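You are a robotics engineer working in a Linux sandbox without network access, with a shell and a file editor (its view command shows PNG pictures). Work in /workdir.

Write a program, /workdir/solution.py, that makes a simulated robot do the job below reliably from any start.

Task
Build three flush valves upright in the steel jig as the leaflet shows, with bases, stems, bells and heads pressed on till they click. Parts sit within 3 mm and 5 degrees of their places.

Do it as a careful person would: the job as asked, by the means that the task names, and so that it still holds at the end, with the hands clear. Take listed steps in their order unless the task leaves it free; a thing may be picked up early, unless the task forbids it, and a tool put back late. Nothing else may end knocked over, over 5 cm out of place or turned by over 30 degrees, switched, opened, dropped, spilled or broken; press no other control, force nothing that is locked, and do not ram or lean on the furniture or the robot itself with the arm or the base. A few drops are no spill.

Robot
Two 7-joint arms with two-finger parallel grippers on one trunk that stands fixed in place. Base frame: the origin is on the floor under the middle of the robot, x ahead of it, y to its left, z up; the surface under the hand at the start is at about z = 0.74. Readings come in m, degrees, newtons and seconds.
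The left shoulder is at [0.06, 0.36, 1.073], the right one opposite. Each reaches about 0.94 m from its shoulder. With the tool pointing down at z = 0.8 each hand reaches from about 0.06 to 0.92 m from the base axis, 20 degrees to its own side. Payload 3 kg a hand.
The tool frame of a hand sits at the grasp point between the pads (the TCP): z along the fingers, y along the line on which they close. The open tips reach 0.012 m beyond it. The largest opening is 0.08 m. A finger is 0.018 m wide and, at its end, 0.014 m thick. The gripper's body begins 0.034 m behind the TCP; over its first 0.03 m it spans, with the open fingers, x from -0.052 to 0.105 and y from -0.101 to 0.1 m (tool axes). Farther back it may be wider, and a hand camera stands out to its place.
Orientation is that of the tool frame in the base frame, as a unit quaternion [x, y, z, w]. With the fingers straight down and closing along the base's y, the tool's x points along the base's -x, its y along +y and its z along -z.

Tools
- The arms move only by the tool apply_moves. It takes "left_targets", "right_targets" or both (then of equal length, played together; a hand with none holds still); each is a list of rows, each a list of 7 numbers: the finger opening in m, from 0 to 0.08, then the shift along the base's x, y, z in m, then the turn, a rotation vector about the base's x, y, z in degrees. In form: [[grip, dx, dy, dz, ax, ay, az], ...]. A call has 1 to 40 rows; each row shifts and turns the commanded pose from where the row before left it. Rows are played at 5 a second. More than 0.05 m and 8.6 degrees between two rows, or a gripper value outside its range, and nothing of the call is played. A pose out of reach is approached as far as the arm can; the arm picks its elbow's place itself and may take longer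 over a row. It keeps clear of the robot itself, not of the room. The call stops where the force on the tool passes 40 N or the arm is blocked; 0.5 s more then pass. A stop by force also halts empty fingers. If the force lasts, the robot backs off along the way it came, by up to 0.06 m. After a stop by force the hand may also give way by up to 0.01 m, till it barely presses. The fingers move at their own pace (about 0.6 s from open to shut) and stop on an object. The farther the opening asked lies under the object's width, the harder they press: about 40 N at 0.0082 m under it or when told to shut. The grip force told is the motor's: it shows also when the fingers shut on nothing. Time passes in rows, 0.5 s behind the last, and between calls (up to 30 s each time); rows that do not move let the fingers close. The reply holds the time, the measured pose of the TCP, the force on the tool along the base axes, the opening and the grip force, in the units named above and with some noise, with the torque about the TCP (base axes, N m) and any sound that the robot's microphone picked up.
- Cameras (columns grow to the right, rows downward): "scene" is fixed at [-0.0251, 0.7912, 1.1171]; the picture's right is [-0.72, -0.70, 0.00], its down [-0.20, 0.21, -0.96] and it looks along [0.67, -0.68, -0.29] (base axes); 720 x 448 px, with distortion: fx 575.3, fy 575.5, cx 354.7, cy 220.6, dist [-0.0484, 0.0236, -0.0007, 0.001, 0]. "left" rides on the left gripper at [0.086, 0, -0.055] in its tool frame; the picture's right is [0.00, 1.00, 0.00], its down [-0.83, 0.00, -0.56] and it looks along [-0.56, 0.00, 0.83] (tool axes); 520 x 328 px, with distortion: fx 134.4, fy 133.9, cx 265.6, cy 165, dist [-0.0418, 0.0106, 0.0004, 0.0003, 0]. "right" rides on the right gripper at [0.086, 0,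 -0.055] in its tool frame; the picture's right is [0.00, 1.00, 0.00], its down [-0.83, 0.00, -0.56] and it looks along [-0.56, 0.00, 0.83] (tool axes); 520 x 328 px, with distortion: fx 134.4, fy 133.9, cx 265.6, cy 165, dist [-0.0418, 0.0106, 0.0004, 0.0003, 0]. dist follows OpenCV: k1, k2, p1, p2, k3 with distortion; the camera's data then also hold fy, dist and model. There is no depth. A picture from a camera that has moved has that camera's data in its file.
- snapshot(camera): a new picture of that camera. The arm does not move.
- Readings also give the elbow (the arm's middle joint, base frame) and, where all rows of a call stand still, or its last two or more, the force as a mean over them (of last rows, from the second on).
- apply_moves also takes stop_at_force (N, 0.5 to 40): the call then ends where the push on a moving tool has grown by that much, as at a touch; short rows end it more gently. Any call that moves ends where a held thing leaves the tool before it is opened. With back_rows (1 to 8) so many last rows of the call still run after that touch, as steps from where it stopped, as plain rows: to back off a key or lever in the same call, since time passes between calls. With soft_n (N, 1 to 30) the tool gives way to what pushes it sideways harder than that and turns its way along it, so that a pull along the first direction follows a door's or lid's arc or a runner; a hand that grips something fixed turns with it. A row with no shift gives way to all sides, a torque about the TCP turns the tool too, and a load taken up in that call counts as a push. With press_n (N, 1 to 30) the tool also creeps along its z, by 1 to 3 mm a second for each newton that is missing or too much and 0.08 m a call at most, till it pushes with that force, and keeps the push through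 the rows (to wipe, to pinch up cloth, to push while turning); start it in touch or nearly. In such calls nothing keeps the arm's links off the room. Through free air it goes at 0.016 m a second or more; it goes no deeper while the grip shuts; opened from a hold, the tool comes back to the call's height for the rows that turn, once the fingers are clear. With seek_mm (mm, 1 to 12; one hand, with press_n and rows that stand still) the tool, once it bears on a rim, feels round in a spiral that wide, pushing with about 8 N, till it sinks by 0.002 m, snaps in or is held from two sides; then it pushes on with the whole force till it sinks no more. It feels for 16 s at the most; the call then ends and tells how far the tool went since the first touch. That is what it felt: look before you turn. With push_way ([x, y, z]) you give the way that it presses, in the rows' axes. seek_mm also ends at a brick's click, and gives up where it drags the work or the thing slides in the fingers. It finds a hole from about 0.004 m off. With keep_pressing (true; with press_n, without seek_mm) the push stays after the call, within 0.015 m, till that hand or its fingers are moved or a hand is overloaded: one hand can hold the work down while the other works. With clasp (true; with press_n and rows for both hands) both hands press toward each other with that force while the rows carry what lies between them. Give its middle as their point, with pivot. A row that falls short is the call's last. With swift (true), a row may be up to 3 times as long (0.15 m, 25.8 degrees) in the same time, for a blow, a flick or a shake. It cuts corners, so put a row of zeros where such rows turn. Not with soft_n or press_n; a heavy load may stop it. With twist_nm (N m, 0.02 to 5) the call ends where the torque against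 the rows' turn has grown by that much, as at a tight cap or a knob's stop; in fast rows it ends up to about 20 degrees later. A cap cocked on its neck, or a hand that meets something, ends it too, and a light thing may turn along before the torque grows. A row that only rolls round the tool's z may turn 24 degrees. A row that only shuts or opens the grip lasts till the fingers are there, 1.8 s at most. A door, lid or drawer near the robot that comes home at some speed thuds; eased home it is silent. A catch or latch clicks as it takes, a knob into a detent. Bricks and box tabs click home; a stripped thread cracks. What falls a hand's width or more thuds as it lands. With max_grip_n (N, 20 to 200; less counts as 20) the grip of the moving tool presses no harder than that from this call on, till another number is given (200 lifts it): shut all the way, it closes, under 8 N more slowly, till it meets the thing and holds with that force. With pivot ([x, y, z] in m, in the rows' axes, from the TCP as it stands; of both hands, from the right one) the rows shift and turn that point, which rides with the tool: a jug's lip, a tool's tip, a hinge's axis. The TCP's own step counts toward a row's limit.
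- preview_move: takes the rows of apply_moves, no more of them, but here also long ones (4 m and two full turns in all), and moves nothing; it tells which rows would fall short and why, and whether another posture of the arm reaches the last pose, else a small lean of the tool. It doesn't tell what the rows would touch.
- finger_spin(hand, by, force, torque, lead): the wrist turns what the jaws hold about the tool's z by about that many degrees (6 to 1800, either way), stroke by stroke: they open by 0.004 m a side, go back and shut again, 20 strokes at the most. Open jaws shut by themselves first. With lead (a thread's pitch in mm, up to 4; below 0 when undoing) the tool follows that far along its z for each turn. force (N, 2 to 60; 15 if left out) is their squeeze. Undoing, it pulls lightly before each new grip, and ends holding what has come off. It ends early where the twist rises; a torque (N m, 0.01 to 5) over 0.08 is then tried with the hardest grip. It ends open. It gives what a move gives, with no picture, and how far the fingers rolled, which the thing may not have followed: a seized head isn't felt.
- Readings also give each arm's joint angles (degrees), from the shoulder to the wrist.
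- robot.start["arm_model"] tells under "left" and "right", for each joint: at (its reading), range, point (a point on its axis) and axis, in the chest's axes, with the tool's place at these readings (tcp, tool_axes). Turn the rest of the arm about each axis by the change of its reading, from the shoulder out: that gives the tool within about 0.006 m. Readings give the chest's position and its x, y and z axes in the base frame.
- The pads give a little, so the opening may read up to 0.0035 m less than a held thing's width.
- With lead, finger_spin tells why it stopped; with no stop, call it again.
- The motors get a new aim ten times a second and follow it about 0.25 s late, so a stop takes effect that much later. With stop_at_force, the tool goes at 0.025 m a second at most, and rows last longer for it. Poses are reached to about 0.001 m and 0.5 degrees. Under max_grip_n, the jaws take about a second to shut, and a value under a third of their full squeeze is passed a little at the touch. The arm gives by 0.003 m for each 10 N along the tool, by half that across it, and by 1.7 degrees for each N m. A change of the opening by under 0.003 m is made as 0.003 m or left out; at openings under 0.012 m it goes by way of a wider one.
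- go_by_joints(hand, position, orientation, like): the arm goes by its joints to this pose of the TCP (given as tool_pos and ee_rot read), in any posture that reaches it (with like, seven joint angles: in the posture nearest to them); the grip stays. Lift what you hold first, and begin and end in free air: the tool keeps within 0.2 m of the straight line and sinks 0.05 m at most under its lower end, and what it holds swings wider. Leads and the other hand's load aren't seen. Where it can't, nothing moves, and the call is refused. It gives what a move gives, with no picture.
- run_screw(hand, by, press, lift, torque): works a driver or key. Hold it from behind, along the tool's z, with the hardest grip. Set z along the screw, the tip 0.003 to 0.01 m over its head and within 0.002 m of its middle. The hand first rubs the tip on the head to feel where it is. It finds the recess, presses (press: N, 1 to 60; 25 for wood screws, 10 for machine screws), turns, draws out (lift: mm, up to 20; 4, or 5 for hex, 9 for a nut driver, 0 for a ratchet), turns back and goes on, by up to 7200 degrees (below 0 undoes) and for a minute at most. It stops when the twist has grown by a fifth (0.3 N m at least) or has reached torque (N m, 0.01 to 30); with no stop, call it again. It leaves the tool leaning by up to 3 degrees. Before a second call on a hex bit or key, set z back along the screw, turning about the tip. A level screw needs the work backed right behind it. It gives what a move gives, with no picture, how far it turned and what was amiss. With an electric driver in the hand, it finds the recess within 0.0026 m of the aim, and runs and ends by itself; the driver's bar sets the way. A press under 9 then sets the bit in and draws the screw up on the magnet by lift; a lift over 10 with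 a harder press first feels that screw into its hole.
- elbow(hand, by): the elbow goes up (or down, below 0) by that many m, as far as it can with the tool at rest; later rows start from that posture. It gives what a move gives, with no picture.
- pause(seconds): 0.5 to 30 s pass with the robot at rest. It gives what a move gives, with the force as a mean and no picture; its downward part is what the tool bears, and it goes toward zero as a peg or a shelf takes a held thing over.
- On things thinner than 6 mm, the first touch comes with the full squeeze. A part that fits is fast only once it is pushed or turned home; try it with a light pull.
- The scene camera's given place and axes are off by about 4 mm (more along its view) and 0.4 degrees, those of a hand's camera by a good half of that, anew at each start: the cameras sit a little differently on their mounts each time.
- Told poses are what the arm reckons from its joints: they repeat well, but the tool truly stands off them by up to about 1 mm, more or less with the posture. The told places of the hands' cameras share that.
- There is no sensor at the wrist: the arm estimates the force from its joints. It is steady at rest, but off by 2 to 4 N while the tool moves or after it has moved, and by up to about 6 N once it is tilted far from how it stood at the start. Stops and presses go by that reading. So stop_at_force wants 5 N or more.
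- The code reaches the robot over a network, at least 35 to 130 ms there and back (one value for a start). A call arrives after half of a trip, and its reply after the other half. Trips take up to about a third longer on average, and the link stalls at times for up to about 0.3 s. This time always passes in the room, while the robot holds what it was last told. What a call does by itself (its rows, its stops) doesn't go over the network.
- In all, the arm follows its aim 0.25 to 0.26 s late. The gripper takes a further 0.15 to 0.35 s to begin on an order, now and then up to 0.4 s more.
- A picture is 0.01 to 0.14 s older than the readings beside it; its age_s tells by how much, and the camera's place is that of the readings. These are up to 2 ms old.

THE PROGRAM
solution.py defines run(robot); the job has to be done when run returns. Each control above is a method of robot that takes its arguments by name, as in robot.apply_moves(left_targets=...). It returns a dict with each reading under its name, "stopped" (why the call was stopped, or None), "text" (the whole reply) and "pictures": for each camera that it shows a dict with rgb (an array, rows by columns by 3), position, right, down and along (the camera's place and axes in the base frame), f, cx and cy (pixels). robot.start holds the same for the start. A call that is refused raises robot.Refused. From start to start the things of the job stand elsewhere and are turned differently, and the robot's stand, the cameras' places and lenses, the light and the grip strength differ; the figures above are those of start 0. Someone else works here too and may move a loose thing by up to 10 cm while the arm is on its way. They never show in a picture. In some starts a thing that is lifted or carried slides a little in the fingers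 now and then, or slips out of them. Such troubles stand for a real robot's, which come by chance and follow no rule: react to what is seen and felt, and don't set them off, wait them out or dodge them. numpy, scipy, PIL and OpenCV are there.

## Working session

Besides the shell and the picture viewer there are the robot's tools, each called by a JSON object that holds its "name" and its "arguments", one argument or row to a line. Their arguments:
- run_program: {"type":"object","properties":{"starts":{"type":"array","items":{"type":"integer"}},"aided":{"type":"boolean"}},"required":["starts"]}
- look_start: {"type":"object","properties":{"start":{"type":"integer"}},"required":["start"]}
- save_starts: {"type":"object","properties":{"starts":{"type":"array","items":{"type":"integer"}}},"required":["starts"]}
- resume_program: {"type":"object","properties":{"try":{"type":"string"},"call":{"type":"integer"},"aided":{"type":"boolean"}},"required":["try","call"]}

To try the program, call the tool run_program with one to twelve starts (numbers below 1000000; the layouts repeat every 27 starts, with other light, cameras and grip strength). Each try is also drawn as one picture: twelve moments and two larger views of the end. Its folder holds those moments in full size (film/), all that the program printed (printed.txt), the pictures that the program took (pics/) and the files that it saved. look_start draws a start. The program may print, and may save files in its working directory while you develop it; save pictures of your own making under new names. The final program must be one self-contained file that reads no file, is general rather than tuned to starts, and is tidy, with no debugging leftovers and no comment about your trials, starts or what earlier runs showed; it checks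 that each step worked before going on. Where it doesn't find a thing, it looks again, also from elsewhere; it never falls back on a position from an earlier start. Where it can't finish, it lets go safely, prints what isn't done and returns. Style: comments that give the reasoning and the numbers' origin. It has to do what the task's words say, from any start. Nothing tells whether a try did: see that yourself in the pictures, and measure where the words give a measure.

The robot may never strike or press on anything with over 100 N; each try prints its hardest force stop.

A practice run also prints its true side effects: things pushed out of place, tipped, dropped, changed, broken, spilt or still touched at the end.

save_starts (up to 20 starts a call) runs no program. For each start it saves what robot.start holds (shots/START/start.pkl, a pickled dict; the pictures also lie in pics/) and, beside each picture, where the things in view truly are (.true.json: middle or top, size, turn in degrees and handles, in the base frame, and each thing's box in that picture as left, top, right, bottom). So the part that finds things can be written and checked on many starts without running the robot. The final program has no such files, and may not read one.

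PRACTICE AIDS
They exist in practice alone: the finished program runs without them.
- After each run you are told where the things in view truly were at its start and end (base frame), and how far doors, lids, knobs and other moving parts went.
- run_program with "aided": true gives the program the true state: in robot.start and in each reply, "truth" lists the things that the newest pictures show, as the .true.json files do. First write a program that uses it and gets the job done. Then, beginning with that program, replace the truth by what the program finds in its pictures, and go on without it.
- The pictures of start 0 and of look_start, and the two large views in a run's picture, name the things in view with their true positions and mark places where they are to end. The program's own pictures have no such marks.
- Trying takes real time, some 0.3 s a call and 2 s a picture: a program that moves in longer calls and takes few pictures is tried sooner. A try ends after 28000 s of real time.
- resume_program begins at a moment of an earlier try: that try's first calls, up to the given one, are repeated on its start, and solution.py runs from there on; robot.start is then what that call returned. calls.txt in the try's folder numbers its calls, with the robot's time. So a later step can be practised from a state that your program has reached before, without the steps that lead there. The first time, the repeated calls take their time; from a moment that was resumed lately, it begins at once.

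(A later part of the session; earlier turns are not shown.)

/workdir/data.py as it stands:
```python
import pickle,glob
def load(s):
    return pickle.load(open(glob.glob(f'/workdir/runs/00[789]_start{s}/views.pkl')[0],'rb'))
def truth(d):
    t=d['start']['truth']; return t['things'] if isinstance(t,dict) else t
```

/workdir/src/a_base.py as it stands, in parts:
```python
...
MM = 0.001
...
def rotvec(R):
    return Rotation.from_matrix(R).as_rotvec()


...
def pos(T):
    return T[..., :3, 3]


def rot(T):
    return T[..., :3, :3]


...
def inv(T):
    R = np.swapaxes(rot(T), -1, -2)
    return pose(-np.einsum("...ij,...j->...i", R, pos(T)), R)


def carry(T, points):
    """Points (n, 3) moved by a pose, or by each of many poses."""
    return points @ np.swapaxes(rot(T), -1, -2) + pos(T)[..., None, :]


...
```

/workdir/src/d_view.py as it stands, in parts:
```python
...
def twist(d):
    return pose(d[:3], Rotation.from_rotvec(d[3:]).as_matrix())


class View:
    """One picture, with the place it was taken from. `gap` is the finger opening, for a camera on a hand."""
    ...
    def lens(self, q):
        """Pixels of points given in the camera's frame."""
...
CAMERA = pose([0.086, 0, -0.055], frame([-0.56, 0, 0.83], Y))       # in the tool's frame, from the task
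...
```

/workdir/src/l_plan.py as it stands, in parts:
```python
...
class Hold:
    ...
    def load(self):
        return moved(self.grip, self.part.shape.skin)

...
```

```bash
cd /workdir && cat src/n_scene.py src/p_job.py
```

```text
# ---------------------------------------------------------------- knowing the bench

# For each kind, in mm: the height of its foot above the bench when home; how far above that it is let go, since the
# fingers reach no deeper; where on the way down it first meets its seat; where its push fit begins; and the squeeze.
Seat = namedtuple("Seat", "height drop entry fit squeeze")
SEATS = {kind: Seat(*np.array(numbers) * MM) for kind, numbers in {
    WASHER: (58, 7, 7, 0, 3), BASE: (15.5, 0, 50, 5, 20), SEAL: (70, 35, 35, 0, 3),
    STEM: (69, 0, 6, 6, 20), BELL: (91, 0, 218, 12, 20), HEAD: (279.5, 0, 29, 19, 20)}.items()}

# Survey poses: x and y from the jig, yaw of the hand. Differing yaws let the fit tell a camera's own error from the scene.
SURVEY = {"right": [(-0.2, -0.35, 0), (0, -0.55, 0), (0.15, -0.52, 90), (0.22, -0.33, 90), (0.22, -0.33, 170), (-0.05, -0.3, 60),
                    (0.02, -0.32, 0), (0.2, -0.42, 0), (0.15, -0.25, -60), (-0.1, -0.15, -90), (0.02, -0.1, 0)],
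          "left": [(-0.08, 0.34, 0), (0.1, 0.34, 0), (0.05, 0.25, -90), (0.05, 0.2, 30), (-0.05, 0.05, 0)]}
FURNITURE = {"right": [(RIGHT_MAT, (-0.018, -0.32)), (LEAFLET, (0.165, 0)), (TRAY, (0.222, -0.66))], "left": [(LEFT_MAT, (-0.016, 0.32))]}
SEARCH = [(x, y, 0) for x in (-0.05, 0.25) for y in (0, -0.3, 0.3, -0.6, 0.6)]      # from the jig; they cover the bench


class Bench:
    """Where everything is, and the looking that keeps this true."""

    def __init__(self, robot):
        self.robot, self.world = robot, World()
        self.arms = self.world.arms = [Arm(robot, "left"), Arm(robot, "right")]
        self.loose, self.built, self.refuted, self.lost = [], {}, [], set()

    def add(self, part):
        self.loose.append(part)
        self.world.things.append(part)

    def remove(self, part):
        self.loose.remove(part)
        self.world.things.remove(part)

    def lacking(self):
        """How many parts of each kind are unaccounted for, the large kinds first."""
        known = [thing.shape for thing in self.world.things + [arm.held for arm in self.arms if arm.held]]
        return {kind: 3 - known.count(kind) for kind in (BELL, STEM, BASE, SEAL, WASHER, HEAD) if known.count(kind) < 3}

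    def seat(self, kind, socket):
        """Where a part belongs, with a head's loop pointing right along the jig."""
        return self.jig.pose @ pose([0, socket * MM, SEATS[kind].height], turn(Z, -90))

    def open_sockets(self, kind):
        """The sockets that are ready for a part of this kind, those farthest from its mat first."""
        earlier = KINDS[:KINDS.index(kind)]
        order = SOCKETS if kind in (STEM, BELL, HEAD) else SOCKETS[::-1]
        return [s for s in order if (kind, s) not in self.built and all((other, s) in self.built for other in earlier)]

    def spots(self, centre, half, step=0.007, margin=0):
        """Grid points on the bench, which reaches from 0.24 m before the jig to the wall, and 0.8 m to its sides."""
        spots = grid(centre, half, step)
        x, y, _ = (spots - pos(self.jig.pose)).T
        return spots[(x > margin - 0.24) & (x < 0.46 - margin) & (np.abs(y) < 0.8 - margin)]

    def planner(self):
        return Planner(self.world, self.loose, self.spots(pos(self.jig.pose), (0.45, 0.8), 0.04, 0.07))

    def use(self, arm):
        """Park the other arm."""
        for other in self.arms:
            if other is not arm and norm(pos(other.pose) - pos(other.park)) > 0.02:
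                other.travel(self.world, other.home, other.park)

    def look_from(self, arm, point, yaw, height=1.05):
        """A picture from above a point, or from as near as the arm gets. None if it can't get there."""
        reach = (point - arm.points[0]) * [1, 1, 0]
        point = (arm.points[0] + reach * min(1, 0.76 / norm(reach))) * [1, 1, 0]
        T = pose(point + np.outer(height + np.arange(4) * 0.035, Z), turn(Z, yaw) @ DOWN)
        for T in T[self.world.clearance(moved(T, arm.load()), arm) > FREE_AIR]:
            q, reached = arm.postures(T[None], 10)
            q = q[reached][self.world.clearance(arm.links(q[reached]), arm) > FREE_AIR]
            for q in sorted(q, key=lambda q: arm.strain(q) + 0.4 * np.abs(q - arm.q).max())[:2]:
                if route(arm, self.world, arm.q, q, arm.load()):
                    arm.travel(self.world, q, T)
                    return arm.look()
        return None

    def survey(self):
        """Find the jig, the furniture and all parts, and learn how the hands' cameras sit."""
        world, start = self.world, self.robot.start
        views = [View(start["pictures"][arm.side], arm.mount, arm.gap) for arm in self.arms] + [View(start["pictures"]["scene"], Mount(5, 0.45))]
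        for arm in self.arms:
            arm.line(shifted(arm.pose, (1.12 - pos(arm.pose)[2]) * Z))
        self.jig = find_furniture(JIG, (0.64, -0.04), 0.2, [0], views)
        middle, taken = pos(self.jig.pose), []
        world.things.append(self.jig)
        world.wall = middle[0] + 0.46
        for arm in self.arms:
            world.floor = 1.01                  # nothing is known yet: stay above the leaflet and a standing stem
            self.use(arm)
            views = [view for x, y, yaw in SURVEY[arm.side] if (view := self.look_from(arm, middle + [x, y, 0], yaw))]
            world.floor = TABLE
            fit([self.jig], views, (), (6, 4, 3), STANDING, [arm.mount])
            for shape, at in FURNITURE[arm.side]:
                world.things.append(find_furniture(shape, middle[:2] + at, 0.05, [-4, 0, 4], nearest(views, middle + [*at, 0], 5), world.things))
            spots = self.spots(middle + [0.1, 0.35 * arm.sign, 0], 0.45)
            for kind in (BASE, SEAL, WASHER) if arm.side == "left" else (BELL, STEM, HEAD):
                for part in find_parts(kind, 3, spots, views, world.things):
                    self.add(part)
            taken += views
        world.things.append(Thing(CLOTH, next(t.pose for t in world.things if t.shape is TRAY)))
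        for arm in self.arms[::-1]:
            self.use(arm)
            taken += [view for yaw in (-90, 10, 60) if (view := self.look_from(arm, middle + [0, 0.02 * arm.sign, 0], yaw * arm.sign, 0.91))]
        fit([self.jig] + self.loose, taken, world.things, (4, 3, 2, 2), [STANDING] + [FREE] * len(self.loose), [arm.mount for arm in self.arms], 2)

    def look_around(self, point):
        """Pictures of a point from all sides, by the nearer arm."""
        arm = min(self.arms, key=lambda arm: norm(arm.points[0] - point))
        self.use(arm)
        return [view for yaw in (170, 100, 45, 0, -45, -100) if (view := self.look_from(arm, point - 0.08 * turn(Z, yaw) @ X, yaw))]

    def perches(self, kind):
        """Rough poses of a part that was let go over an open socket."""
        tilts = np.array([np.eye(3)] + [turn(way, 12) for way in (X, -X, Y, -Y)])
        spins = turn(Z, np.arange(0, 1 if kind.round else 360, 15))
        heights = np.outer(np.arange(0, SEATS[kind].drop + SEATS[kind].fit + 0.004, 0.004), Z)
        local = pose(heights[:, None, None], tilts[:, None] @ spins).reshape(-1, 4, 4)
        return [self.seat(kind, socket) @ local for socket in self.open_sockets(kind)]

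    def review(self, point, least=0.42):
        """Look around a point: check the loose parts there, and find those that are lacking."""
        views = self.look_around(point)
        if len(views) < 2:
            return
        for part in [part for part in self.loose if norm((part.middle - point)[:2]) < 0.22]:
            probe = Thing(part.shape, part.pose)
            fit([probe], views, self.world.without(part).things, (4, 3, 2))
            note("check", part, probe, views)
            if probe.seen > 50 and (probe.support < 0.33 or apart(part.shape, probe.pose, part.pose) > 0.008 or not colour_suits(probe, views)):
                self.remove(part)
        for kind, count in self.lacking().items():
            found = find_parts(kind, count, self.spots(point, 0.25), views, self.world.things)
            for poses in self.perches(kind):
                found += [part for part in find_perched(kind, poses, views, self.world.things) if norm((part.middle - point)[:2]) < 0.25]
            for part in sorted(found, key=lambda part: -part.support)[:count]:
                note("found", part, views)
                if part.support > least and sum(kind is ghost.shape and apart(kind, part.pose, ghost.pose) < 0.008 for ghost in self.refuted) < 2:
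                    self.add(part)

    def search(self, point):
        """Review the bench, outward from a point, till nothing is lacking; the second round is less choosy."""
        self.review(point)
        places = sorted(pos(self.jig.pose) + SEARCH, key=lambda place: norm((place - point)[:2]))
        for least, place in itertools.product((0.42, 0.33), places):
            if not self.lacking().keys() - self.lost:
                return
            self.review(place, least)
        self.lost |= self.lacking().keys()
# ---------------------------------------------------------------- the job

UNDER = {SEAL: BASE, STEM: BASE, BELL: STEM, HEAD: STEM}        # what a part goes into or onto, if not the jig
RETRIES = np.array([0 * X, 0 * X, X, -X, Y, -Y]) * 2.5 * MM     # sideways offsets for a part that won't go in


class Job:
    """Takes the parts to their seats, checks each step, and recovers from what goes wrong."""

    def __init__(self, robot):
        self.bench = Bench(robot)
        self.world, self.arm = self.bench.world, self.bench.arms[0]

    # ------------------------------------------------------------ taking

    def grip(self, part, hold):
        """Come to a part, looking at it on the way, and close on it. Returns how far it lay from where it was expected."""
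        arm = self.arm = hold.arm
        self.bench.use(arm)
        arm.fingers(hold.opening)
        arm.travel(self.world, hold.empty.q, hold.empty.poses[-1])
        planned, views, stops = part.pose, [], hold.empty.poses[::-1]
        for T in stops + [shifted(hold.pose, 0.04 * unit(pos(stops[-1]) - pos(hold.pose)))]:
            if views:
                arm.line(part.pose @ inv(planned) @ T, 0.012)
            views.append(arm.look())
            part.pose = planned
            fit([part], views, self.world.things, (6, 4, 3, 2), doubt_of((8, 8, 1), (1, 1, 8)))
            latest, count = support(part, visible_edges(part, views[-1:], self.world.things))
            note("seen", self, part, views, planned, latest, count)
            if count > 25 and (latest < 0.3 or apart(part.shape, part.pose, planned) > 0.008 or not colour_suits(part, views[-1:])):
                self.refute(part, "is not where it was")
        T = part.pose @ inv(planned) @ hold.pose
        touched = arm.feel(T, 7)
        if norm(pos(arm.pose) - pos(T)) > 0.004:
            touched = arm.feel(T, 10)
        if norm(pos(arm.pose) - pos(T)) > 0.004:
            raise Trouble(f"the fingers met something on the way to the {part.shape.name}")
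        if not touched:
            arm.settle(T)
        arm.fingers(hold.width - SEATS[part.shape].squeeze)
        arm.rows(np.zeros((2, 6)))
        note("grip", arm, part, T)
        if abs(arm.gap - hold.width + MM) > 0.004 or arm.squeeze < 2:
            arm.fingers(hold.opening)
            self.refute(part, "did not come between the fingers")
        self.bench.remove(part)
        arm.held = SimpleNamespace(shape=part.shape, pose=inv(arm.pose) @ part.pose, width=arm.gap, opening=hold.opening)
        return pos(arm.pose) - pos(hold.pose)

    def refute(self, part, reason):
        self.bench.remove(part)
        self.bench.refuted.append(part)
        raise Trouble(f"the {part.shape.name} {reason}")

    def take(self, part, hold):
        shift = self.grip(part, hold)
        for T in hold.lifting.poses:
            self.arm.line(shifted(T, shift), 0.012)

    def measure(self):
        """See how the part sits in the fingers. Returns the picture."""
        arm = self.arm
        view = arm.look()
        part = find_in_hand(arm.held, arm.pose, view, self.world.things)
        note("held", arm, part, [view])
        arm.held.pose = inv(arm.pose) @ part.pose
        return view

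    # ------------------------------------------------------------ putting

    def bring(self, place):
        """Carry the part to above its place; if it has slid in the fingers, by a way that suits that."""
        arm, arrived = self.arm, False
        for _ in range(4):
            view = self.measure()
            if apart(arm.held.shape, arm.held.pose, place.grip) > 0.006:
                place, arrived = self.bench.planner().place_held(arm, [place.part.pose]), False
                if place is None:
                    break
            if arrived:
                return view
            arm.travel(self.world, place.lowering.q, place.lowering.poses[-1])
            arrived = True
        raise Trouble(f"the {arm.held.shape.name} has slid too far in the fingers")

    def aim(self, goal):
        """The tool pose that brings the held part to the goal; a round part keeps its spin."""
        held = self.arm.held
        if held.shape.round:
            goal = pose(pos(goal), frame(axis(goal), axis(self.arm.pose @ held.pose, 0)))
        return goal @ inv(held.pose)

    def height_over(self, goal):
        return pos(self.arm.pose @ self.arm.held.pose)[2] - pos(goal)[2]

    def sight(self, socket, view):
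        """The held part's seat as this picture shows it, so that the arm's and the camera's errors cancel."""
        held = Thing(self.arm.held.shape, self.arm.pose @ self.arm.held.pose)
        under = self.bench.built.get((UNDER.get(held.shape), socket), self.bench.jig)
        seen = Thing(under.shape, under.pose)
        fit([seen], [view], self.world.without(under).things + [held], (3, 2, 2), doubt_of((1.2, 1.2, 0.1), (0.01, 0.01, 0.01)))
        note("sight", seen, under, held, view)
        return shifted(self.bench.seat(held.shape, socket), (seen.middle - under.middle) * (seen.support > 0.3))

    def descend(self, goal, enough):
        """Down by feel till the part is within `enough` of the goal's height, or blocked. Tells which."""
        arm = self.arm
        for _ in range(6):
            before = self.height_over(goal)
            arm.feel(shifted(arm.pose, -(before + 0.003) * Z), 8, 0.005 if before > 0.04 else 0.002)
            note("touch", arm, goal)
            if self.height_over(goal) < enough:
                return True
            if self.height_over(goal) > before - MM:
                break
        return False

    def press(self, seat):
        """Push on till the force passes 33 N: the fits take up to 25 N, and the arm gives by up to 0.8 mm a newton."""
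        arm, rest = self.arm, self.arm.force
        arm.line(shifted(arm.pose, -(self.height_over(seat) + 0.028) * Z), 0.0012, stop_at_force=33, may_stop=True)
        note("press", arm, seat)
        for _ in range(4):
            push = (arm.force - rest)[2]
            if push > 4:
                arm.rows([[0, 0, push * 0.4 * MM, 0, 0, 0]])

    def insert(self, socket, height):
        """From `height` above the seat, put the part in and press it till it clicks. Tells whether it went home."""
        arm, kind = self.arm, self.arm.held.shape
        spec, seat, clicks = SEATS[kind], self.bench.seat(kind, socket), arm.clicks
        for offset in RETRIES:
            arm.line(shifted(self.aim(seat), height * Z), 0.01)
            seat = self.sight(socket, self.measure())
            above = shifted(self.aim(seat), offset + height * Z)
            if angle(axis(above), axis(arm.pose)) > 0.4 or norm(pos(above) - pos(arm.pose)) > 0.002:
                arm.line(above, 0.005)
            arm.settle(above, pos(arm.held.pose))
            note("above", arm, seat)
            if self.descend(seat, spec.drop + spec.fit + 0.002):
                if not spec.fit:
                    return True
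                self.press(seat)
                if arm.clicks > clicks and self.height_over(seat) < 0.006:
                    return True
            height = self.height_over(seat) + 0.008
            arm.line(shifted(arm.pose, 0.008 * Z), 0.003)
        return False

    def withdraw(self, *things, over=TABLE):
        """Back the hand out into free air, past these things too."""
        arm = self.arm
        load = moved(arm.held.pose, arm.held.shape.skin) if arm.held else None
        leads = [[0.02 * Z], [0.03 * unit(Z - axis(arm.pose))]] if arm.held else empty_leads(arm.pose)
        way = way_out(arm, self.world.including(*things), arm.pose, arm.q, arm.gap, leads, load, True, over)
        if way is None:
            arm.feel(shifted(arm.pose, 0.06 * unit(Z - axis(arm.pose) * (not arm.held))), 15)
        for T in way.poses if way else ():
            arm.line(T, 0.012)

    def let_go(self, goal):
        """Open the fingers, back out, and see where the part stands."""
        arm, held = self.arm, self.arm.held
        part, arm.held = Thing(held.shape, goal), None
        arm.fingers(held.opening)
        self.withdraw(part)
        view = arm.look()
        fit([part], [view], self.world.things, (4, 3, 2), doubt_of((3, 3, 1), (2, 2, 8)))
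        note("placed", arm, part, [view], goal)
        if part.seen > 25 and (part.support < 0.3 or not colour_suits(part, [view])):
            raise Trouble(f"the {part.shape.name} is not where it was put")
        return part

    def set_down(self, place):
        """Put the held part on the bench."""
        self.bring(place)
        T = self.aim(place.part.pose)
        self.arm.line(shifted(T, self.height_over(place.part.pose) * Z))
        self.arm.line(shifted(T, 0.012 * Z), 0.01)
        self.descend(place.part.pose, 0.004)
        self.bench.add(self.let_go(self.arm.pose @ self.arm.held.pose))

    def fix(self, socket, height):
        """Seat the held part, let go, and check that it stands as it should."""
        kind = self.arm.held.shape
        seat = self.bench.seat(kind, socket)
        if not self.insert(socket, height):
            raise Trouble(f"the {kind.name} does not go home")
        part = self.let_go(seat)
        if norm(part.middle - Thing(kind, seat).middle) > 0.004 or angle(axis(part.pose), Z) > 5:
            raise Trouble(f"the {kind.name} does not stand right")
        self.bench.built[kind, socket] = Thing(kind, seat)
        self.world.things.append(self.bench.built[kind, socket])

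    # ------------------------------------------------------------ the order of work

    def advance(self, kind):
        """Make one move towards seating a part of this kind. False if there is none to make."""
        bench, spec = self.bench, SEATS[kind]
        parts = [part for part in bench.loose if part.shape is kind]
        for socket in bench.open_sockets(kind) if parts else ():
            move, arrives = bench.planner().towards(parts, shifted(bench.seat(kind, socket), spec.drop * Z))
            note("plan", move, arrives)
            if move:
                self.take(move.part, move.pick)
                if arrives:
                    self.bring(move.place)
                    seat = bench.seat(kind, socket)
                    self.arm.line(shifted(self.aim(seat), self.height_over(seat) * Z))
                    self.fix(socket, spec.entry + 0.005)
                else:
                    self.set_down(move.place)
                return True
        return False

    def recover(self):
        """Free the hand and look at the place again."""
        arm, point = self.arm, pos(self.arm.pose)
        if arm.held:
            self.withdraw()
            self.measure()
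            planner = self.bench.planner()
            place = planner.place_held(arm, free_places(arm.held.shape, planner.world, planner.spots, arm))
            if place is None:
                raise Trouble(f"no place to put the {arm.held.shape.name} down")
            self.set_down(place)
        else:
            arm.fingers(min(arm.grip + 0.012, OPEN))
        self.withdraw(over=0.98)
        self.bench.search(point)

    def build(self):
        """The leaflet's steps in their order: three washers, three bases, three seals, three stems, three bells, three heads."""
        shaken, troubles = False, 0
        for kind in KINDS:
            while troubles < 20:
                try:
                    if shaken:
                        self.recover()
                        shaken = False
                    if self.bench.lacking().keys() - self.bench.lost:
                        self.bench.search(pos(self.bench.jig.pose))
                    if not self.advance(kind):
                        break
                except Trouble as trouble:
                    print(f"Starting the step again: {trouble}.")
                    note("trouble", self, trouble)
                    shaken, troubles = True, troubles + 1


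def run(robot):
    job = Job(robot)
    job.bench.survey()
    note("survey", job.bench)
    job.build()
    job.bench.use(None)
    undone = [f"{kind.name} {i + 1}" for kind in KINDS for i, socket in enumerate(SOCKETS) if (kind, socket) not in job.bench.built]
    print("Not done, counted from the left: " + ", ".join(undone) if undone else "All three valves are built.")
```

```bash
cd /workdir && cat devtail.py build.py dm.py errs.py t12.py t15.py lab.py; ls runs
```

```text
import time, pickle
np.set_printoptions(precision=1,suppress=True,linewidth=220)
DEV=SimpleNamespace(t0=time.time(),n=0,truth=[],clock=0,log=open('log.txt','w'),calls=0,reply={},tries='')
_run=run
def run(robot):
    def wrap(name):
        f=getattr(robot,name)
        def g(**k):
            DEV.calls+=1
            try: r=f(**k)
            except robot.Refused as e: DEV.calls-=1; note('REFUSED',name,str(e)[:200]); raise
            t=r.get('truth')
            if t: DEV.truth=t['things'] if isinstance(t,dict) else t
            if name!='snapshot':
                DEV.reply=r; DEV.clock=r.get('clock',0); h=[x for x in r['text'].split('\n') if 'heard' in x]
                if h: note('HEARD',h[0][6:])
                if r['stopped'] and 'changed by as much' not in r['stopped']: note('STOPPED',name,r['stopped'][:200])
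            return r
        setattr(robot,name,g)
    for n in('snapshot','apply_moves','go_by_joints'): wrap(n)
    DEV.robot=robot
    try: _run(robot)
    except Exception:
        import traceback; print(traceback.format_exc()[-700:]); note('CRASH',traceback.format_exc())
def terr(t):
    c=[x for x in DEV.truth if t.shape.name in x['name']]
    if not c: return ''
    x=min(c,key=lambda x:norm(t.middle-x['centre'])); return 'err%s/%d'%((t.middle-x['centre'])*1e3,x['tilt']) if norm(t.middle-x['centre'])<.1 else ''
def draw(view,things,k=1.5):
    im=cv2.resize(view.rgb[:,:,::-1],None,fx=k,fy=k,interpolation=cv2.INTER_CUBIC)
    for t in things:
        for v,p,tg in visible_edges(t,[view],things):
            P=carry(t.pose,p);o,s,*_=view.measure(P,tg@rot(t.pose).T,2*MM)
            for u,oo,ss in zip(view.project(P)[1],o,s):
                cv2.circle(im,tuple(np.round(((u+.5)*k-.5)*16).astype(int)),12,(0,255,0) if abs(oo)<1 and ss>1.2 else (0,0,255),-1,cv2.LINE_AA,4)
    return im
def save(tag,view,things):
    DEV.n+=1; cv2.imwrite('d%03d_%s.jpg'%(DEV.n,tag),draw(view,things)); return '#%d'%DEV.n
def delta(A,B,R=np.eye(3)): return np.r_[(pos(A)-pos(B))@R*1e3,np.degrees(rotvec(rot(A)@rot(B).T))@R]
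def gd(h):
    T=inv(h.grip); return '%s h%d p%d%s'%(h.arm.side,T[2,3]*1e3,-np.sign(T[2,0]+1e-9)*angle(-Z,axis(T)),'E'*int(abs(T[2,1])>.5))
def sup(t): return 'sup %.2f/%d'%(t.support,t.seen)
def note(tag,*a):
    if tag=='survey':
        b=a[0]; out=[(t.shape.name,round(float(t.support),2)) for t in b.loose if t.support<.5],len(b.loose),'jig',pos(b.jig.pose)[:2]*1e3
    elif tag=='plan':
        p,arr=a
        out=('none',) if p is None else ('-----',p.part.shape.name,gd(p.pick),'cost %.1f'%p.cost,'' if arr else 'ASIDE to %s'%(p.place.part.middle[:2]*1e3),p.part.middle*1e3,'call %d real %d s'%(DEV.calls,time.time()-DEV.t0))
    elif tag=='seen':
        job,part,views,planned,latest,count=a
        nb=[(o.shape.name,)+support(o,visible_edges(o,views[-1:],job.world.things)) for o in job.bench.loose if o is not part and norm(o.middle-part.middle)<.22]
        out=save(tag,views[-1],[part]),part.shape.name,'sup %.2f %.2f/%d'%(part.support,latest,count),delta(part.pose,planned),terr(part),*['NB %s %.2f/%d'%x for x in nb if x[1]<.25 and x[2]>30]
    elif tag=='grip':
        arm,part,T=a; out='gap %.1f'%(arm.gap*1e3),arm.squeeze,delta(arm.pose,T),arm.force
    elif tag=='tries':
        t=a[0]; DEV.tries=' '.join('%.2f@%d'%(x.support,apart(x.shape,x.pose,t[0].pose)*1e3) for x in t if x is t[0] or x.support>t[0].support-.03 and apart(x.shape,x.pose,t[0].pose)>.002); return
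    elif tag=='held':
        arm,part,views=a; out=save(tag,views[-1],[part]),part.shape.name,sup(part),delta(inv(arm.pose)@part.pose,arm.held.pose),terr(part),DEV.tries,'gap %.1f'%(arm.gap*1e3)
    elif tag=='sight':
        seen,under,held,view=a; out=sup(seen),(seen.middle-under.middle)[:2]*1e3,terr(seen)
    elif tag in('above','touch','press'):
        arm,seat=a; P=arm.pose@arm.held.pose; out=arm.held.shape.name,(pos(P)-pos(seat))*1e3,'F',arm.force,'STOP' if DEV.reply['stopped'] else ''
    elif tag=='placed':
        arm,part,views,seat=a; out=save(tag,views[-1],[part]),part.shape.name,sup(part),delta(part.pose,seat),terr(part)
    elif tag=='check':
        part,probe,views=a; out=part.shape.name,sup(probe),'moved %.1f'%(apart(part.shape,part.pose,probe.pose)*1e3),terr(probe)
    elif tag=='found':
        part,views=a; v=nearest(views,part.middle,1) or views; out=save(tag,v[0],[part]),part.shape.name,sup(part),part.middle*1e3,'tilt %d'%angle(axis(part.pose),Z),terr(part)
    elif tag=='trouble':
        job,t=a; out='TROUBLE',t,'call',DEV.calls,pos(job.arm.pose)*1e3
    else: out=a
    print('%d'%DEV.clock,tag,*out,file=DEV.log,flush=True)
import glob,sys
text='\n\n'.join(open(f).read() for f in sorted(glob.glob('/workdir/src/*.py')))
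if 'dev' in sys.argv: text+='\n\n'+open('/workdir/devtail.py').read()
else: text=''.join(l for l in text.splitlines(True) if not l.strip().startswith('note('))
compile(text,'solution.py','exec'); open('/workdir/solution.py','w').write(text); print(len(text.splitlines()),'lines')
# usage: dm.py RUN[:start] n1 n2 ... [f|z]  -> v/a.png  (montage of overlay pictures; f full, z zoom)
import sys,glob,cv2,numpy as np,os
run=glob.glob('runs/%03d_start%s'%(int(sys.argv[1].split(':')[0]),sys.argv[1].split(':')[1] if ':' in sys.argv[1] else '*'))[0]
args=sys.argv[2:]; full='f' in args; zoom='z' in args; args=[a for a in args if a.isdigit()]
ims=[]
for n in args:
    f=glob.glob(run+'/d%03d_*.jpg'%int(n))[0]; im=cv2.imread(f)
    if zoom: im=cv2.resize(im[150:400,290:510],None,fx=1.7,fy=1.7,interpolation=cv2.INTER_CUBIC)
    elif not full: im=im[:400,190:610]
    else: im=cv2.resize(im[:420],(624,336),interpolation=cv2.INTER_AREA)
    cv2.putText(im,os.path.basename(f)[:-4],(3,14),0,.5,(0,255,255),1); ims.append(im)
cols=min(len(ims),2 if full else 3)
while len(ims)%cols: ims.append(ims[0]*0)
cv2.imwrite('v/a.png',np.vstack([np.hstack(ims[i:i+cols]) for i in range(0,len(ims),cols)]))
import re,sys,glob,numpy as np
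np.set_printoptions(precision=1,suppress=True,linewidth=200)
for f in sorted(glob.glob('runs/%03d_*/log.txt'%int(sys.argv[1]))):
    side=None; E={}
    for l in open(f):
        m=re.search(r'plan ----- (\w+) (left|right)',l)
        if m: side=m[2]
        m=re.search(r'^\d+ (seen|placed|held) #\d+ (\w+).*err\[(.*?)\]',l)
        if m:
            e=np.array(m[3].split(),float)
            if abs(e).max()<8: E.setdefault((side,m[1]),[]).append(e)
    print(f.split('/')[1],' | '.join('%s %s %s±%s'%(k[0][0],k[1],np.mean(v,0),np.std(v,0)) for k,v in sorted(E.items()) if k[1]!='held'))
from lab import *
st=pickle.load(open('shots/0/start.pkl','rb'))
class A(Chain):
    def bounds(s): return np.array([0,5.,0]),.1
arms={}
for h in ('left','right'):
    t=time.time(); arms[h]=A(st['arm_model'][h],np.array(st['chest position'])); arms[h].side=h; arms[h].home=np.radians([0,-20,0,120,0,50,0])
SEAT={WASHER:58,BASE:15.5,SEAL:70,STEM:69,BELL:91,HEAD:279.5}; LIFT={WASHER:7,SEAL:35}
def desc(p):
    T=GRASPS[p.part.shape].pose[p.pick.number]; return '%s%.1f(h%d,%d%s)'%(p.pick.arm.side[0],p.cost,T[2,3]*1e3,-np.sign(T[2,0]+1e-9)*angle(-Z,axis(T)),'E'*int(abs(T[2,1])>.5))
def mkworld(s):
    J,K=loadworld(s); w=World(); w.things+=K+[Thing(CLOTH,K[4].pose)]; w.wall=J[0]+.46; w.arms=list(arms.values())
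    spots=grid(J,(.45,.8),.04); x,y,_=(spots-J).T; return J,K,w,spots[(x>-.17)&(x<.4)&(abs(y)<.72)]
if __name__=='__main__':
  kinds=[k for k in KINDS if k.name in sys.argv] or KINDS
  for s in [int(a) for a in sys.argv[1:] if a.isdigit()]:
    J,K,w,spots=mkworld(s); print('==',s,end=' ')
    loose=[k for k in K if isinstance(k.shape,Kind)]
    for kind in KINDS:
        t0=time.time()
        if kind in kinds: print('|',kind.name,end=' ')
        for y in (SOCKETS[::-1] if kind in (WASHER,BASE,SEAL) else SOCKETS):
            seat=K[0].pose@pose(np.array([0,y,SEAT[kind]])*MM,turn(Z,-90)); goal=shifted(seat,LIFT.get(kind,0)*MM*Z); parts=[k for k in loose if k.shape is kind]; part=parts[0]
            for _ in range(6*(kind in kinds)):
                m,arr=Planner(w,loose,spots).towards(parts,goal)
                if not m: print('NONE',end=' '); break
                if arr: print(desc(m),end=' '); part=m.part; break
                print('[%s %s ->%s]'%(m.part.shape.name,desc(m),np.round((m.place.part.middle-J)[:2],2)),end=' '); m.part.pose=m.place.part.pose
            loose.remove(part); part.pose=seat
        if kind in kinds: print('%ds'%(time.time()-t0),end=' ',flush=True)
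    print()
from lab import *
from scipy.optimize import least_squares
def centroids(vs,guess):
    grey=np.median([v.rgb.mean(2) for v in vs],0); out=[]
    for u in guess:
        for _ in range(3):
            c,r=np.round(u).astype(int); win=grey[r-22:r+23,c-19:c+20]
            dark,light=np.percentile(win,[10,60]); w=np.clip((light-win)/(light-dark)*2.5-.75,0,1)
            lab_,n=ndimage.label(w>0); w*=lab_==np.argmax(np.bincount(lab_.ravel(),w.ravel()))
            u=np.array(ndimage.center_of_mass(w))[::-1]+[c-19,r-22]
        out.append(u)
    return np.array(out)
rows=[]
for s in range(27):
    d,M,V,sc=loadviews(s); loadworld(s,M)
    for h in('left','right'):
        vs=[v for v in V if v.hand==h]; c=[c for c in d['views'] if c['hand']==h][0]
        st=d['start']; tool=pose(st[h+'_tool_pos'],Rotation.from_quat(st[h+'_ee_rot']).as_matrix()); cam=inv(tool)@View(st['pictures'][h],Mount(1,1)).told
        g=vs[0].lens(carry(inv(CAMERA),np.array([[0,-.043,0.003],[0,.043,0.003]])))
        v=vs[0]; lens=SimpleNamespace(dist=v.dist,focal=v.focal,centre=v.centre)
        rows.append((s,h,centroids(vs,g),M[h].error.copy(),lens,cam))
pickle.dump(rows,open('v/pads.pkl','wb'))
print(np.std([pos(r[5]) for r in rows],0)*1e3,np.mean([pos(r[5]) for r in rows],0),np.std([r[4].focal for r in rows],0),np.std([r[4].centre for r in rows],0))
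def res(p):
    P=np.array([[p[0],-p[1],p[2]],[p[0],p[1],p[2]]])*MM
    return np.array([(View.lens(r[4],carry(inv(CAMERA@twist(r[3])),P))-r[2]).ravel() for r in rows])
o=least_squares(lambda p:np.r_[res(p).ravel(),.01*p[0]],[0,43,3]); R=res(o.x); print(o.x,R.mean(0),R.std(0))
print('sum/diff',np.std(R[:,0]+R[:,2])/2,np.std(R[:,0]-R[:,2]),np.std(R[:,1]+R[:,3])/2,np.std(R[:,1]-R[:,3]))
E=np.array([r[3] for r in rows]); print(E.mean(0)*[1e3,1e3,1e3,57,57,57],E.std(0)*[1e3,1e3,1e3,57,57,57])
for h in('left','right'):
    k=[r[1]==h for r in rows]; print(h,R[k].mean(0),R[k].std(0))
import glob,time,pickle,sys
for f in sorted(glob.glob('/workdir/src/*.py')): exec(compile(open(f).read(),f,'exec'))
import data
np.set_printoptions(precision=4,suppress=True,linewidth=200)
def loadviews(s):
    d=data.load(s); M={'left':Mount(2.5,.3),'right':Mount(2.5,.3),'scene':Mount(5,.45)}
    V=[View(c,M[c['hand']],.08) for c in d['views']]
    for v,c in zip(V,d['views']): v.hand=c['hand']
    sc=View(d['start']['pictures']['scene'],M['scene']); sc.hand='scene'
    return d,M,V,sc
def draw(view,things,k=2,crop=None,others=None):
    im=cv2.resize(view.rgb[:,:,::-1],None,fx=k,fy=k,interpolation=cv2.INTER_CUBIC)
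    for t in things:
        for v,p,tg in visible_edges(t,[view],things if others is None else others):
            P=carry(t.pose,p);o,s,*_=view.measure(P,tg@rot(t.pose).T,2*MM)
            for u,oo,ss in zip(view.project(P)[1],o,s):
                c=(0,255,0) if abs(oo)<.7 and ss>1.2 else (0,0,255)
                cv2.circle(im,tuple(np.round(((u+.5)*k-.5)*16).astype(int)),int(8*k/2),c,-1,cv2.LINE_AA,4)
    if crop is not None:
        u=(view.project(crop[0][None])[1][0]*k).astype(int);w=crop[1]
        im=cv2.copyMakeBorder(im,w,w,w,w,cv2.BORDER_CONSTANT);u=np.clip(u,0,[im.shape[1]-2*w,im.shape[0]-2*w]);im=im[u[1]:u[1]+2*w,u[0]:u[0]+2*w]
    return im
def sheet(ims,cols,out='/workdir/v/a.png'):
    ims=list(ims)
    while len(ims)%cols: ims.append(ims[0]*0)
    cv2.imwrite(out,np.vstack([np.hstack(ims[i:i+cols]) for i in range(0,len(ims),cols)]))
def alltruth(d):
    out=[]
    for t in [d['start']['truth']]+[c['truth'] for c in d['views']]:
        t=t['things'] if isinstance(t,dict) else t
        for x in t:
            if not any(x['name']==y['name'] and norm(np.subtract(x['centre'],y['centre']))<.008 for y in out): out.append(x)
    return out
def furnish(d,M,V):
    jig=find_furniture(JIG,d['J'],.02,[0],[V[3],V[14],V[25],V[26]])
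    fit([jig],V[14:21]+V[25:],doubt=STANDING,mounts=[M['left'],M['right']],reaches=(6,4,3,2,2));J=pos(jig.pose)
    R,L=V[:16],V[21:27];K=[jig]
    for sh,at,vs in((LEFT_MAT,(-.016,.32,0),L[:4]),(RIGHT_MAT,(-.018,-.32,0),[V[i] for i in(1,4,11,12)]),(LEAFLET,(.165,0,0),[V[i] for i in(3,7,10,13,23,25)]),(TRAY,(.222,-.66,0),[V[i] for i in(5,6,8,9,10,11)])):
        K.append(find_furniture(sh,J+at,.04,[-4,0,4],vs,K))
    return J,K,R,L
SHAPES={k.name:k for k in (*KINDS,JIG,LEFT_MAT,RIGHT_MAT,LEAFLET,TRAY)}
def loadworld(s,M=None):
    w=pickle.load(open(f'/workdir/v/w{s}.pkl','rb'))
    if M:
        for k in M: M[k].error=w['err'][k]
    return w['J'],[Thing(SHAPES[n],T) for n,T in w['things']]
def topmap(K,extra=(),k=330,label=''):
    im=np.full((int(.86*k),int(.92*k),3),40,np.uint8); J=pos(K[0].pose)
    px=lambda p:np.c_[(J[1]+.2-p[:,1])*k,(J[0]+.52-p[:,0])*k].astype(np.int32)
    for t in sorted(K,key=lambda t:(isinstance(t.shape,Kind),t.middle[2])):
        col={'stem':(0,200,255),'bell':(255,255,255),'head':(255,100,255)}.get(t.shape.name,(110,110,110))
        if t.shape is STEM and t.pose[2,2]>.3: col=(0,0,255)
        if t.shape is BELL and t.pose[2,2]>.8: col=(255,200,100)
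        pts=np.concatenate([e[0][None] for p in t.shape.pieces for e in p.edges(.003)]+[np.linspace([0,0,0],[0,0,t.shape.high[2]],60)])
        for u in px(carry(t.pose,pts)): cv2.circle(im,tuple(u),0,col)
    a=np.radians(np.arange(-90,90)); 
    for r in (.8,.89): cv2.polylines(im,[px(np.c_[.06+r*np.cos(a),-.36+r*np.sin(a)])],False,(0,120,0))
    for p,c in extra:
        for u in px(p): cv2.circle(im,tuple(u),0,c)
    cv2.putText(im,label,(2,14),0,.5,(0,255,0)); return im
002_start1
004_start0
005_start0
006_start0
007_start0
007_start1
007_start2
007_start3
007_start4
007_start5
007_start6
007_start7
007_start8
008_start10
008_start11
008_start12
008_start13
008_start14
008_start15
008_start16
008_start17
008_start9
009_start18
009_start19
009_start20
009_start21
009_start22
009_start23
009_start24
009_start25
009_start26
010_start0
011_start0
012_start0
013_start0
014_start0
015_start0
016_start0
017_start0
018_start0
019_start0
020_start0
021_start0
022_start0
023_start0
024_start21
025_start21
026_start21
027_start0
027_start15
027_start23
027_start9
028_start15
```

```bash
cd /workdir && export OMP_NUM_THREADS=1 OPENBLAS_NUM_THREADS=1 && cat > t16.py <<'EOF'
from lab import *
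from scipy.optimize import least_squares
rows=pickle.load(open('v/pads.pkl','rb'))
print('cam pos std',np.std([pos(r[5]) for r in rows],0)*1e3,'rot std',np.degrees(np.std([rotvec(rot(CAMERA).T@rot(r[5])) for r in rows],0)))
def res(p,useerr=1):
    P=np.array([[p[0],-p[1],p[2]],[p[0],p[1],p[2]]])*MM
    return np.array([(View.lens(r[4],carry(inv(r[5]@twist(r[3]*useerr)),P))-r[2]).ravel() for r in rows])
for ue in (1,0):
  o=least_squares(lambda p:np.r_[res(p,ue).ravel(),.01*p[2]],[0,43,3]); R=res(o.x,ue); print(ue,o.x,R.mean(0),R.std(0))
  print('sum/diff',np.std(R[:,0]+R[:,2])/2,np.std(R[:,0]-R[:,2]),np.std(R[:,1]+R[:,3])/2,np.std(R[:,1]-R[:,3]))
  for h in('left','right'):
    k=[r[1]==h for r in rows]; print(h,R[k].mean(0),R[k].std(0))
EOF
python t16.py; python errs.py 27
```

```text
cam pos std [0.5516 0.5073 0.3585] rot std [0.0654 0.0471 0.0579]
1 [-0.6398 45.5101  2.4111] [-0.3177  0.03   -0.31   -0.0125] [0.8433 1.0043 0.7289 0.9815]
sum/diff 0.6728152029347275 0.8211360946014599 0.9888875357099581 0.17981642440422754
left [-0.0094  0.0322 -0.3408 -0.0332] [0.9069 0.9631 0.838  0.9504]
right [-0.626   0.0277 -0.2792  0.0082] [0.6402 1.0438 0.5988 1.0113]
0 [-296.1808  201.1667  198.9056] [-0.1438 -0.0504 -0.1434  0.0523] [2.5288 2.485  2.5464 2.4464]
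sum/diff 1.8715722579822638 3.4273092803531893 2.46001689246288 0.3376433104628466
left [ 0.0634 -0.0995 -0.4784  0.0476] [2.5973 2.2602 2.524  2.2659]
right [-0.351  -0.0013  0.1917  0.0571] [2.4408 2.6903 2.5245 2.6145]
027_start0 l placed [ 1.   1.7 -0.2]±[1.2 1.1 0.4] | l seen [0.7 1.5 0.5]±[0.9 1.9 1.3] | r placed [ 0.6  0.4 -0.5]±[0.8 0.9 1.5] | r seen [0.5 0.3 0. ]±[0.9 1.1 1.6]
027_start15 l placed [-0.2  1.6 -0.3]±[0.6 0.9 0.1] | l seen [-0.1  1.3 -0.2]±[0.3 0.7 1.1] | r placed [ 0.9  2.8 -0.1]±[0.5 1.2 0.1] | r seen [-2.   1.5  1.1]±[1.9 3.7 2. ]
027_start23 l placed [ 0.7 -0.3 -0.1]±[1.1 1.  0.4] | l seen [ 1.  -0.7  0.8]±[0.6 0.7 0.6] | r placed [-0.8  0.9  0.4]±[1.7 0.6 0.5] | r seen [0.  1.3 0.7]±[0.5 1.7 0.7]
027_start9 l placed [ 0.1  0.7 -0.2]±[0.6 0.7 0.1] | l seen [0.8 0.2 0.2]±[0.6 0.4 0.5] | r placed [-0.7  0.7  0.1]±[0.6 0.6 0.3] | r seen [-0.3  0.4  0.4]±[0.6 0.8 0.8]
```

```bash
cd /workdir && export OMP_NUM_THREADS=1 OPENBLAS_NUM_THREADS=1 && grep -h -B2 -A1 "TROUBLE" runs/027_start9/log.txt | cut -c1-170 | head -70; grep -h REFUSED runs/027_start15/log.txt | head -2; python - <<'EOF'
import pickle,numpy as np
np.set_printoptions(precision=2,suppress=True)
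P=[]
for s in range(30):
    p=pickle.load(open(f'shots/{s}/start.pkl','rb'))['pictures']['scene']; P.append(np.r_[p['position'],p['along'],p['f']])
P=np.array(P); print(P.min(0),P.max(0)); print(P[::3])
EOF
```

```text
535 touch stem [-0.4 -0.1 -0.6] F [-0.7  2.4  4.4] 
539 placed #73 stem sup 0.17/127 [-1.2  0.3 -0.6  0.2 -0.2 -0.7] err[ 8.2 -4.   0.6]/96
539 trouble TROUBLE the stem is not where it was put call 390 [ 548.2 -843.9  827.9]
560 check bell sup 0.83/490 moved 0.9 
--
839 placed #115 head sup 0.58/104 [ 0.9  0.5 -0.  -0.  -0.5 -0.3] err[-1.1  1.1  0. ]/0
839 plan ----- head right h17 p0 cost 1.0  [ 484.8 -319.5  761.6] call 596 real 1219 s
841 trouble TROUBLE no free way for the arm call 597 [ 641.5 -137.5 1099.3]
865 plan ----- head right h17 p0 cost 1.0  [ 484.8 -319.5  761.6] call 613 real 1240 s
867 trouble TROUBLE no free way for the arm call 614 [ 655.4  -58.9 1085.3]
899 plan ----- head right h17 p0 cost 1.0  [ 484.8 -319.5  761.6] call 635 real 1267 s
901 trouble TROUBLE no free way for the arm call 636 [ 669.5   19.8 1050.4]
932 plan ----- head right h17 p0 cost 1.0  [ 484.8 -319.5  761.6] call 654 real 1292 s
568 REFUSED go_by_joints it found no way there; nothing moved
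571 REFUSED go_by_joints it found no way there; nothing moved
[ -0.36  -1.3    1.09   0.18  -0.92  -0.75 367.7 ] [  0.41   1.25   1.73   0.76   0.89  -0.22 575.3 ]
[[ -0.03   0.79   1.12   0.67  -0.68  -0.29 575.3 ]
 [  0.25  -1.07   1.34   0.32   0.78  -0.53 461.6 ]
 [  0.24   0.93   1.09   0.43  -0.86  -0.27 575.3 ]
 [ -0.13  -1.     1.11   0.76   0.61  -0.22 572.1 ]
 [  0.25   1.25   1.26   0.24  -0.92  -0.32 575.3 ]
 [  0.41  -0.99   1.12   0.36   0.88  -0.32 520.9 ]
 [  0.11  -0.88   1.25   0.53   0.72  -0.44 511.3 ]
 [  0.24   0.81   1.1    0.31  -0.9   -0.3  528.5 ]
 [  0.17   0.72   1.21   0.5   -0.76  -0.41 517.9 ]
 [  0.18  -0.97   1.23   0.44   0.81  -0.4  522.3 ]]
```

```bash
cd /workdir && grep -h -A6 "plan ----- base" runs/027_*/log.txt | grep -E "grip|TROUBLE" | cut -c1-150; echo; grep -h -E "(touch|press) (base|stem|bell|head)" runs/027_start23/log.txt | cut -c1-120 | head -40; grep -h "placed.*seal" runs/02[67]*/log.txt | cut -c1-130
```

```text
199 grip gap 71.6 39.8 [-0.2 -0.2  0.2 -0.   0.3  0.4] [-1.3  1.2  7.3]
201 trouble TROUBLE the base did not come between the fingers call 148 [675.3 429.4 833. ]
243 grip gap 66.6 39.3 [ 0.4 -0.1  1.2 -0.1 -0.  -0.2] [ 0.1 -0.2 10.6]
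246 trouble TROUBLE the base slipped out of the fingers call 181 [677.8 234.8 879.9]
283 grip gap 71.2 40.7 [-0.7  0.5 -0.2 -0.3  0.6 -0.6] [ 1.  -1.   4.5]
284 trouble TROUBLE the base did not come between the fingers call 209 [675.3 332.9 832.6]
322 grip gap 66.4 40.0 [-0.6 -0.4  1.4 -0.3 -0.1 -0.3] [ 0.6 -0.3  2.2]
353 grip gap 66.8 39.8 [-0.2  0.5  1.3 -0.1 -0.1 -0. ] [0.4 0.1 2.8]
385 grip gap 66.8 40.1 [ 0.9 -0.3  1.5 -0.1 -0.1 -0. ] [-3.6  0.6 11.6]
206 grip gap 66.2 41.1 [ 0.  -0.7  1.5  0.5 -0.2  0.2] [-1.3 -2.3  9.8]
242 grip gap 66.2 40.7 [-0.3 -0.3  1.6  0.2 -0.5 -0.2] [-0.3  0.   7.7]
280 grip gap 70.9 40.5 [ 0.7  0.2  0.6 -0.6  0.3  0.1] [-1.1 -1.4  5.8]
281 trouble TROUBLE the base did not come between the fingers call 216 [825.  382.4 833. ]
320 grip gap 66.2 41.1 [ 1.1 -0.4  0.9  0.   0.1  0.1] [-3.5 -1.1  2.3]
225 grip gap 66.7 31.9 [ 0.5  0.2  0.8  0.4 -0.   0.3] [1.3 2.1 5.6]
261 grip gap 66.4 31.9 [-0.1  0.5  0.9 -0.2 -0.4  0.1] [0.7 0.3 5.3]
290 grip gap 66.7 31.9 [-0.6 -0.   0.8  0.1 -0.2 -0.2] [0.8 0.9 6.2]
226 grip gap 66.6 35.2 [-0.2  0.2  1.9  0.1 -0.8  0. ] [ 0.8  2.6 11. ]
264 grip gap 66.6 34.8 [ 0.5 -0.8  1.7  0.1 -0.2  0.2] [1.  0.  0.7]
297 grip gap 66.6 34.9 [ 0.2 -0.3  1.7  0.3 -0.2  0.1] [ 1.5  0.7 11.4]

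239 touch base [ 0.4 -0.5  1.3] F [1.  2.1 2.5] STOP
243 press base [ 1.  -1.3 -0.6] F [1.4 2.8 5.7] STOP
273 touch base [0.2 0.3 0.2] F [-0.6  2.7  2.9] 
277 press base [ 0.7 -0.6 -1.1] F [-0.6  2.6  3.2] STOP
302 touch base [0.6 0.1 0.7] F [1.3 1.4 1.7] STOP
307 press base [ 0.6  0.2 -0.6] F [0.7 1.5 2.7] STOP
423 touch stem [0.3 0.3 2.5] F [-0.9  1.4  3.4] STOP
428 press stem [1.6 1.7 0.7] F [-1.4  1.1  4.9] STOP
459 touch stem [ 0.7 -1.  -0.2] F [-2.9  1.3  6.6] 
514 touch stem [0.1 0.1 2.2] F [0.4 0.1 1.2] STOP
518 press stem [1.3 0.4 0.8] F [0.  0.6 3.3] STOP
552 touch bell [1.2 0.4 0.7] F [-1.  -0.6  5.6] 
582 touch bell [ 0.9 -0.2  0.8] F [ 0.  -0.9  0.2] STOP
617 touch stem [ 0.9 -0.1  3.4] F [0.5 1.4 1.3] STOP
621 press stem [2.4 1.5 3. ] F [-0.6  1.8  4. ] STOP
628 touch stem [0.1 0.4 3.4] F [-1.   2.5  1.7] STOP
632 press stem [1.1 1.5 1.6] F [-0.6  1.1  3.5] STOP
678 touch bell [ 0.2 -0.8  2.6] F [0.6 4.8 2.5] STOP
682 press bell [-0.1 -0.7  0.9] F [0.4 4.5 4.1] STOP
722 touch bell [ 0.4 -0.2  1.2] F [1.1 3.2 6.2] 
726 press bell [2.7 0.5 0.2] F [1.4 3.2 5.3] STOP
773 touch bell [ 0.1 -0.3  1.5] F [0.  0.9 1.6] STOP
777 press bell [1.1 1.3 0.1] F [-2.1  0.8  4.2] STOP
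873 touch head [ 0.1 -1.1 25.8] F [ 1.9  3.  -0.5] STOP
875 touch head [ 0.2 -0.8 25.8] F [ 0.7  2.3 -2.3] STOP
880 touch head [ 0.1  0.1 26.7] F [3.  2.5 0.3] STOP
881 touch head [ 0.   0.1 26.6] F [2.3 3.6 0.8] STOP
888 touch head [ 2.2  0.  27.2] F [1.1 1.6 1. ] STOP
889 touch head [ 2.2 -0.5 26.8] F [1.1 2.2 0.3] STOP
896 touch head [-1.7  0.1 26.5] F [2.  1.8 0.6] STOP
897 touch head [-1.5  0.3 26.6] F [1.2 2.7 1. ] STOP
903 touch head [-0.   2.6 26.6] F [ 0.2  1.7 -0.1] STOP
905 touch head [ 0.   2.9 26.6] F [ 1.1  2.2 -0.5] STOP
912 touch head [ 1.4 -2.   8.8] F [-0.4  0.1  0.3] STOP
918 press head [ 1.6 -2.  -1. ] F [0.2 1.9 3.4] STOP
954 touch head [ 0.3  1.1 17.9] F [-1.8  0.2  0.7] STOP
961 press head [0.7 1.4 2.4] F [-0.9 -0.6  3.3] STOP
990 touch head [ 0.3  0.4 12.3] F [-1.2  0.5  1.7] STOP
996 press head [1.2 0.7 1.9] F [0.1 0.6 2.6] STOP
429 placed #51 seal sup 0.47/24 [ 1.   0.9 -0.1  0.1 -0.  -0. ] err[-0.3  2.9 -0.3]/0
454 placed #57 seal sup 0.58/24 [ 0.1  0.1 -0.1  0.1 -0.2 -0. ] err[ 3.   3.  -0.3]/0
523 placed #66 seal sup 0.53/24 [-0.2  1.9 -0.2  0.2  0.3 -0. ] err[-0.1  1.9 -0.4]/0
366 placed #46 seal sup 0.53/24 [-0.3  1.  -0.1  0.2  0.   0. ] err[ 0.1  3.9 -0.4]/0
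395 placed #52 seal sup 0.32/24 [-0.1  1.2 -0.1  0.2  0.1 -0. ] err[-1.6  2.1 -0.4]/0
422 placed #58 seal sup 0.40/23 [ 0.3  1.  -0.1  0.3  0.  -0. ] err[-0.1  1.9 -0.4]/0
336 placed #43 seal sup 0.49/18 [ 1.3  1.   0.  -0.2 -0.2 -0. ] err[-2.5  2.2 -0.2]/0
363 placed #49 seal sup 0.56/24 [ 1.9  0.2 -0.1  0.2 -0.2 -0. ] err[ 0.3  0.4 -0.3]/0
390 placed #55 seal sup 0.57/23 [ 1.4  1.6 -0.2  0.2 -0.2 -0. ] err[ 1.  -0.2 -0.5]/0
359 placed #42 seal sup 0.56/25 [ 1.1  1.6  0.1  0.2 -0.1  0. ] err[-0.8 -0.7 -0.2]/0
393 placed #48 seal sup 0.57/24 [ 0.4  0.1 -0.1  0.1  0.   0. ] err[-0.5  1.8 -0.3]/0
421 placed #54 seal sup 0.62/23 [-0.   0.5 -0.1  0.2  0.2 -0. ] err[-0.8  1.2 -0.4]/0
```

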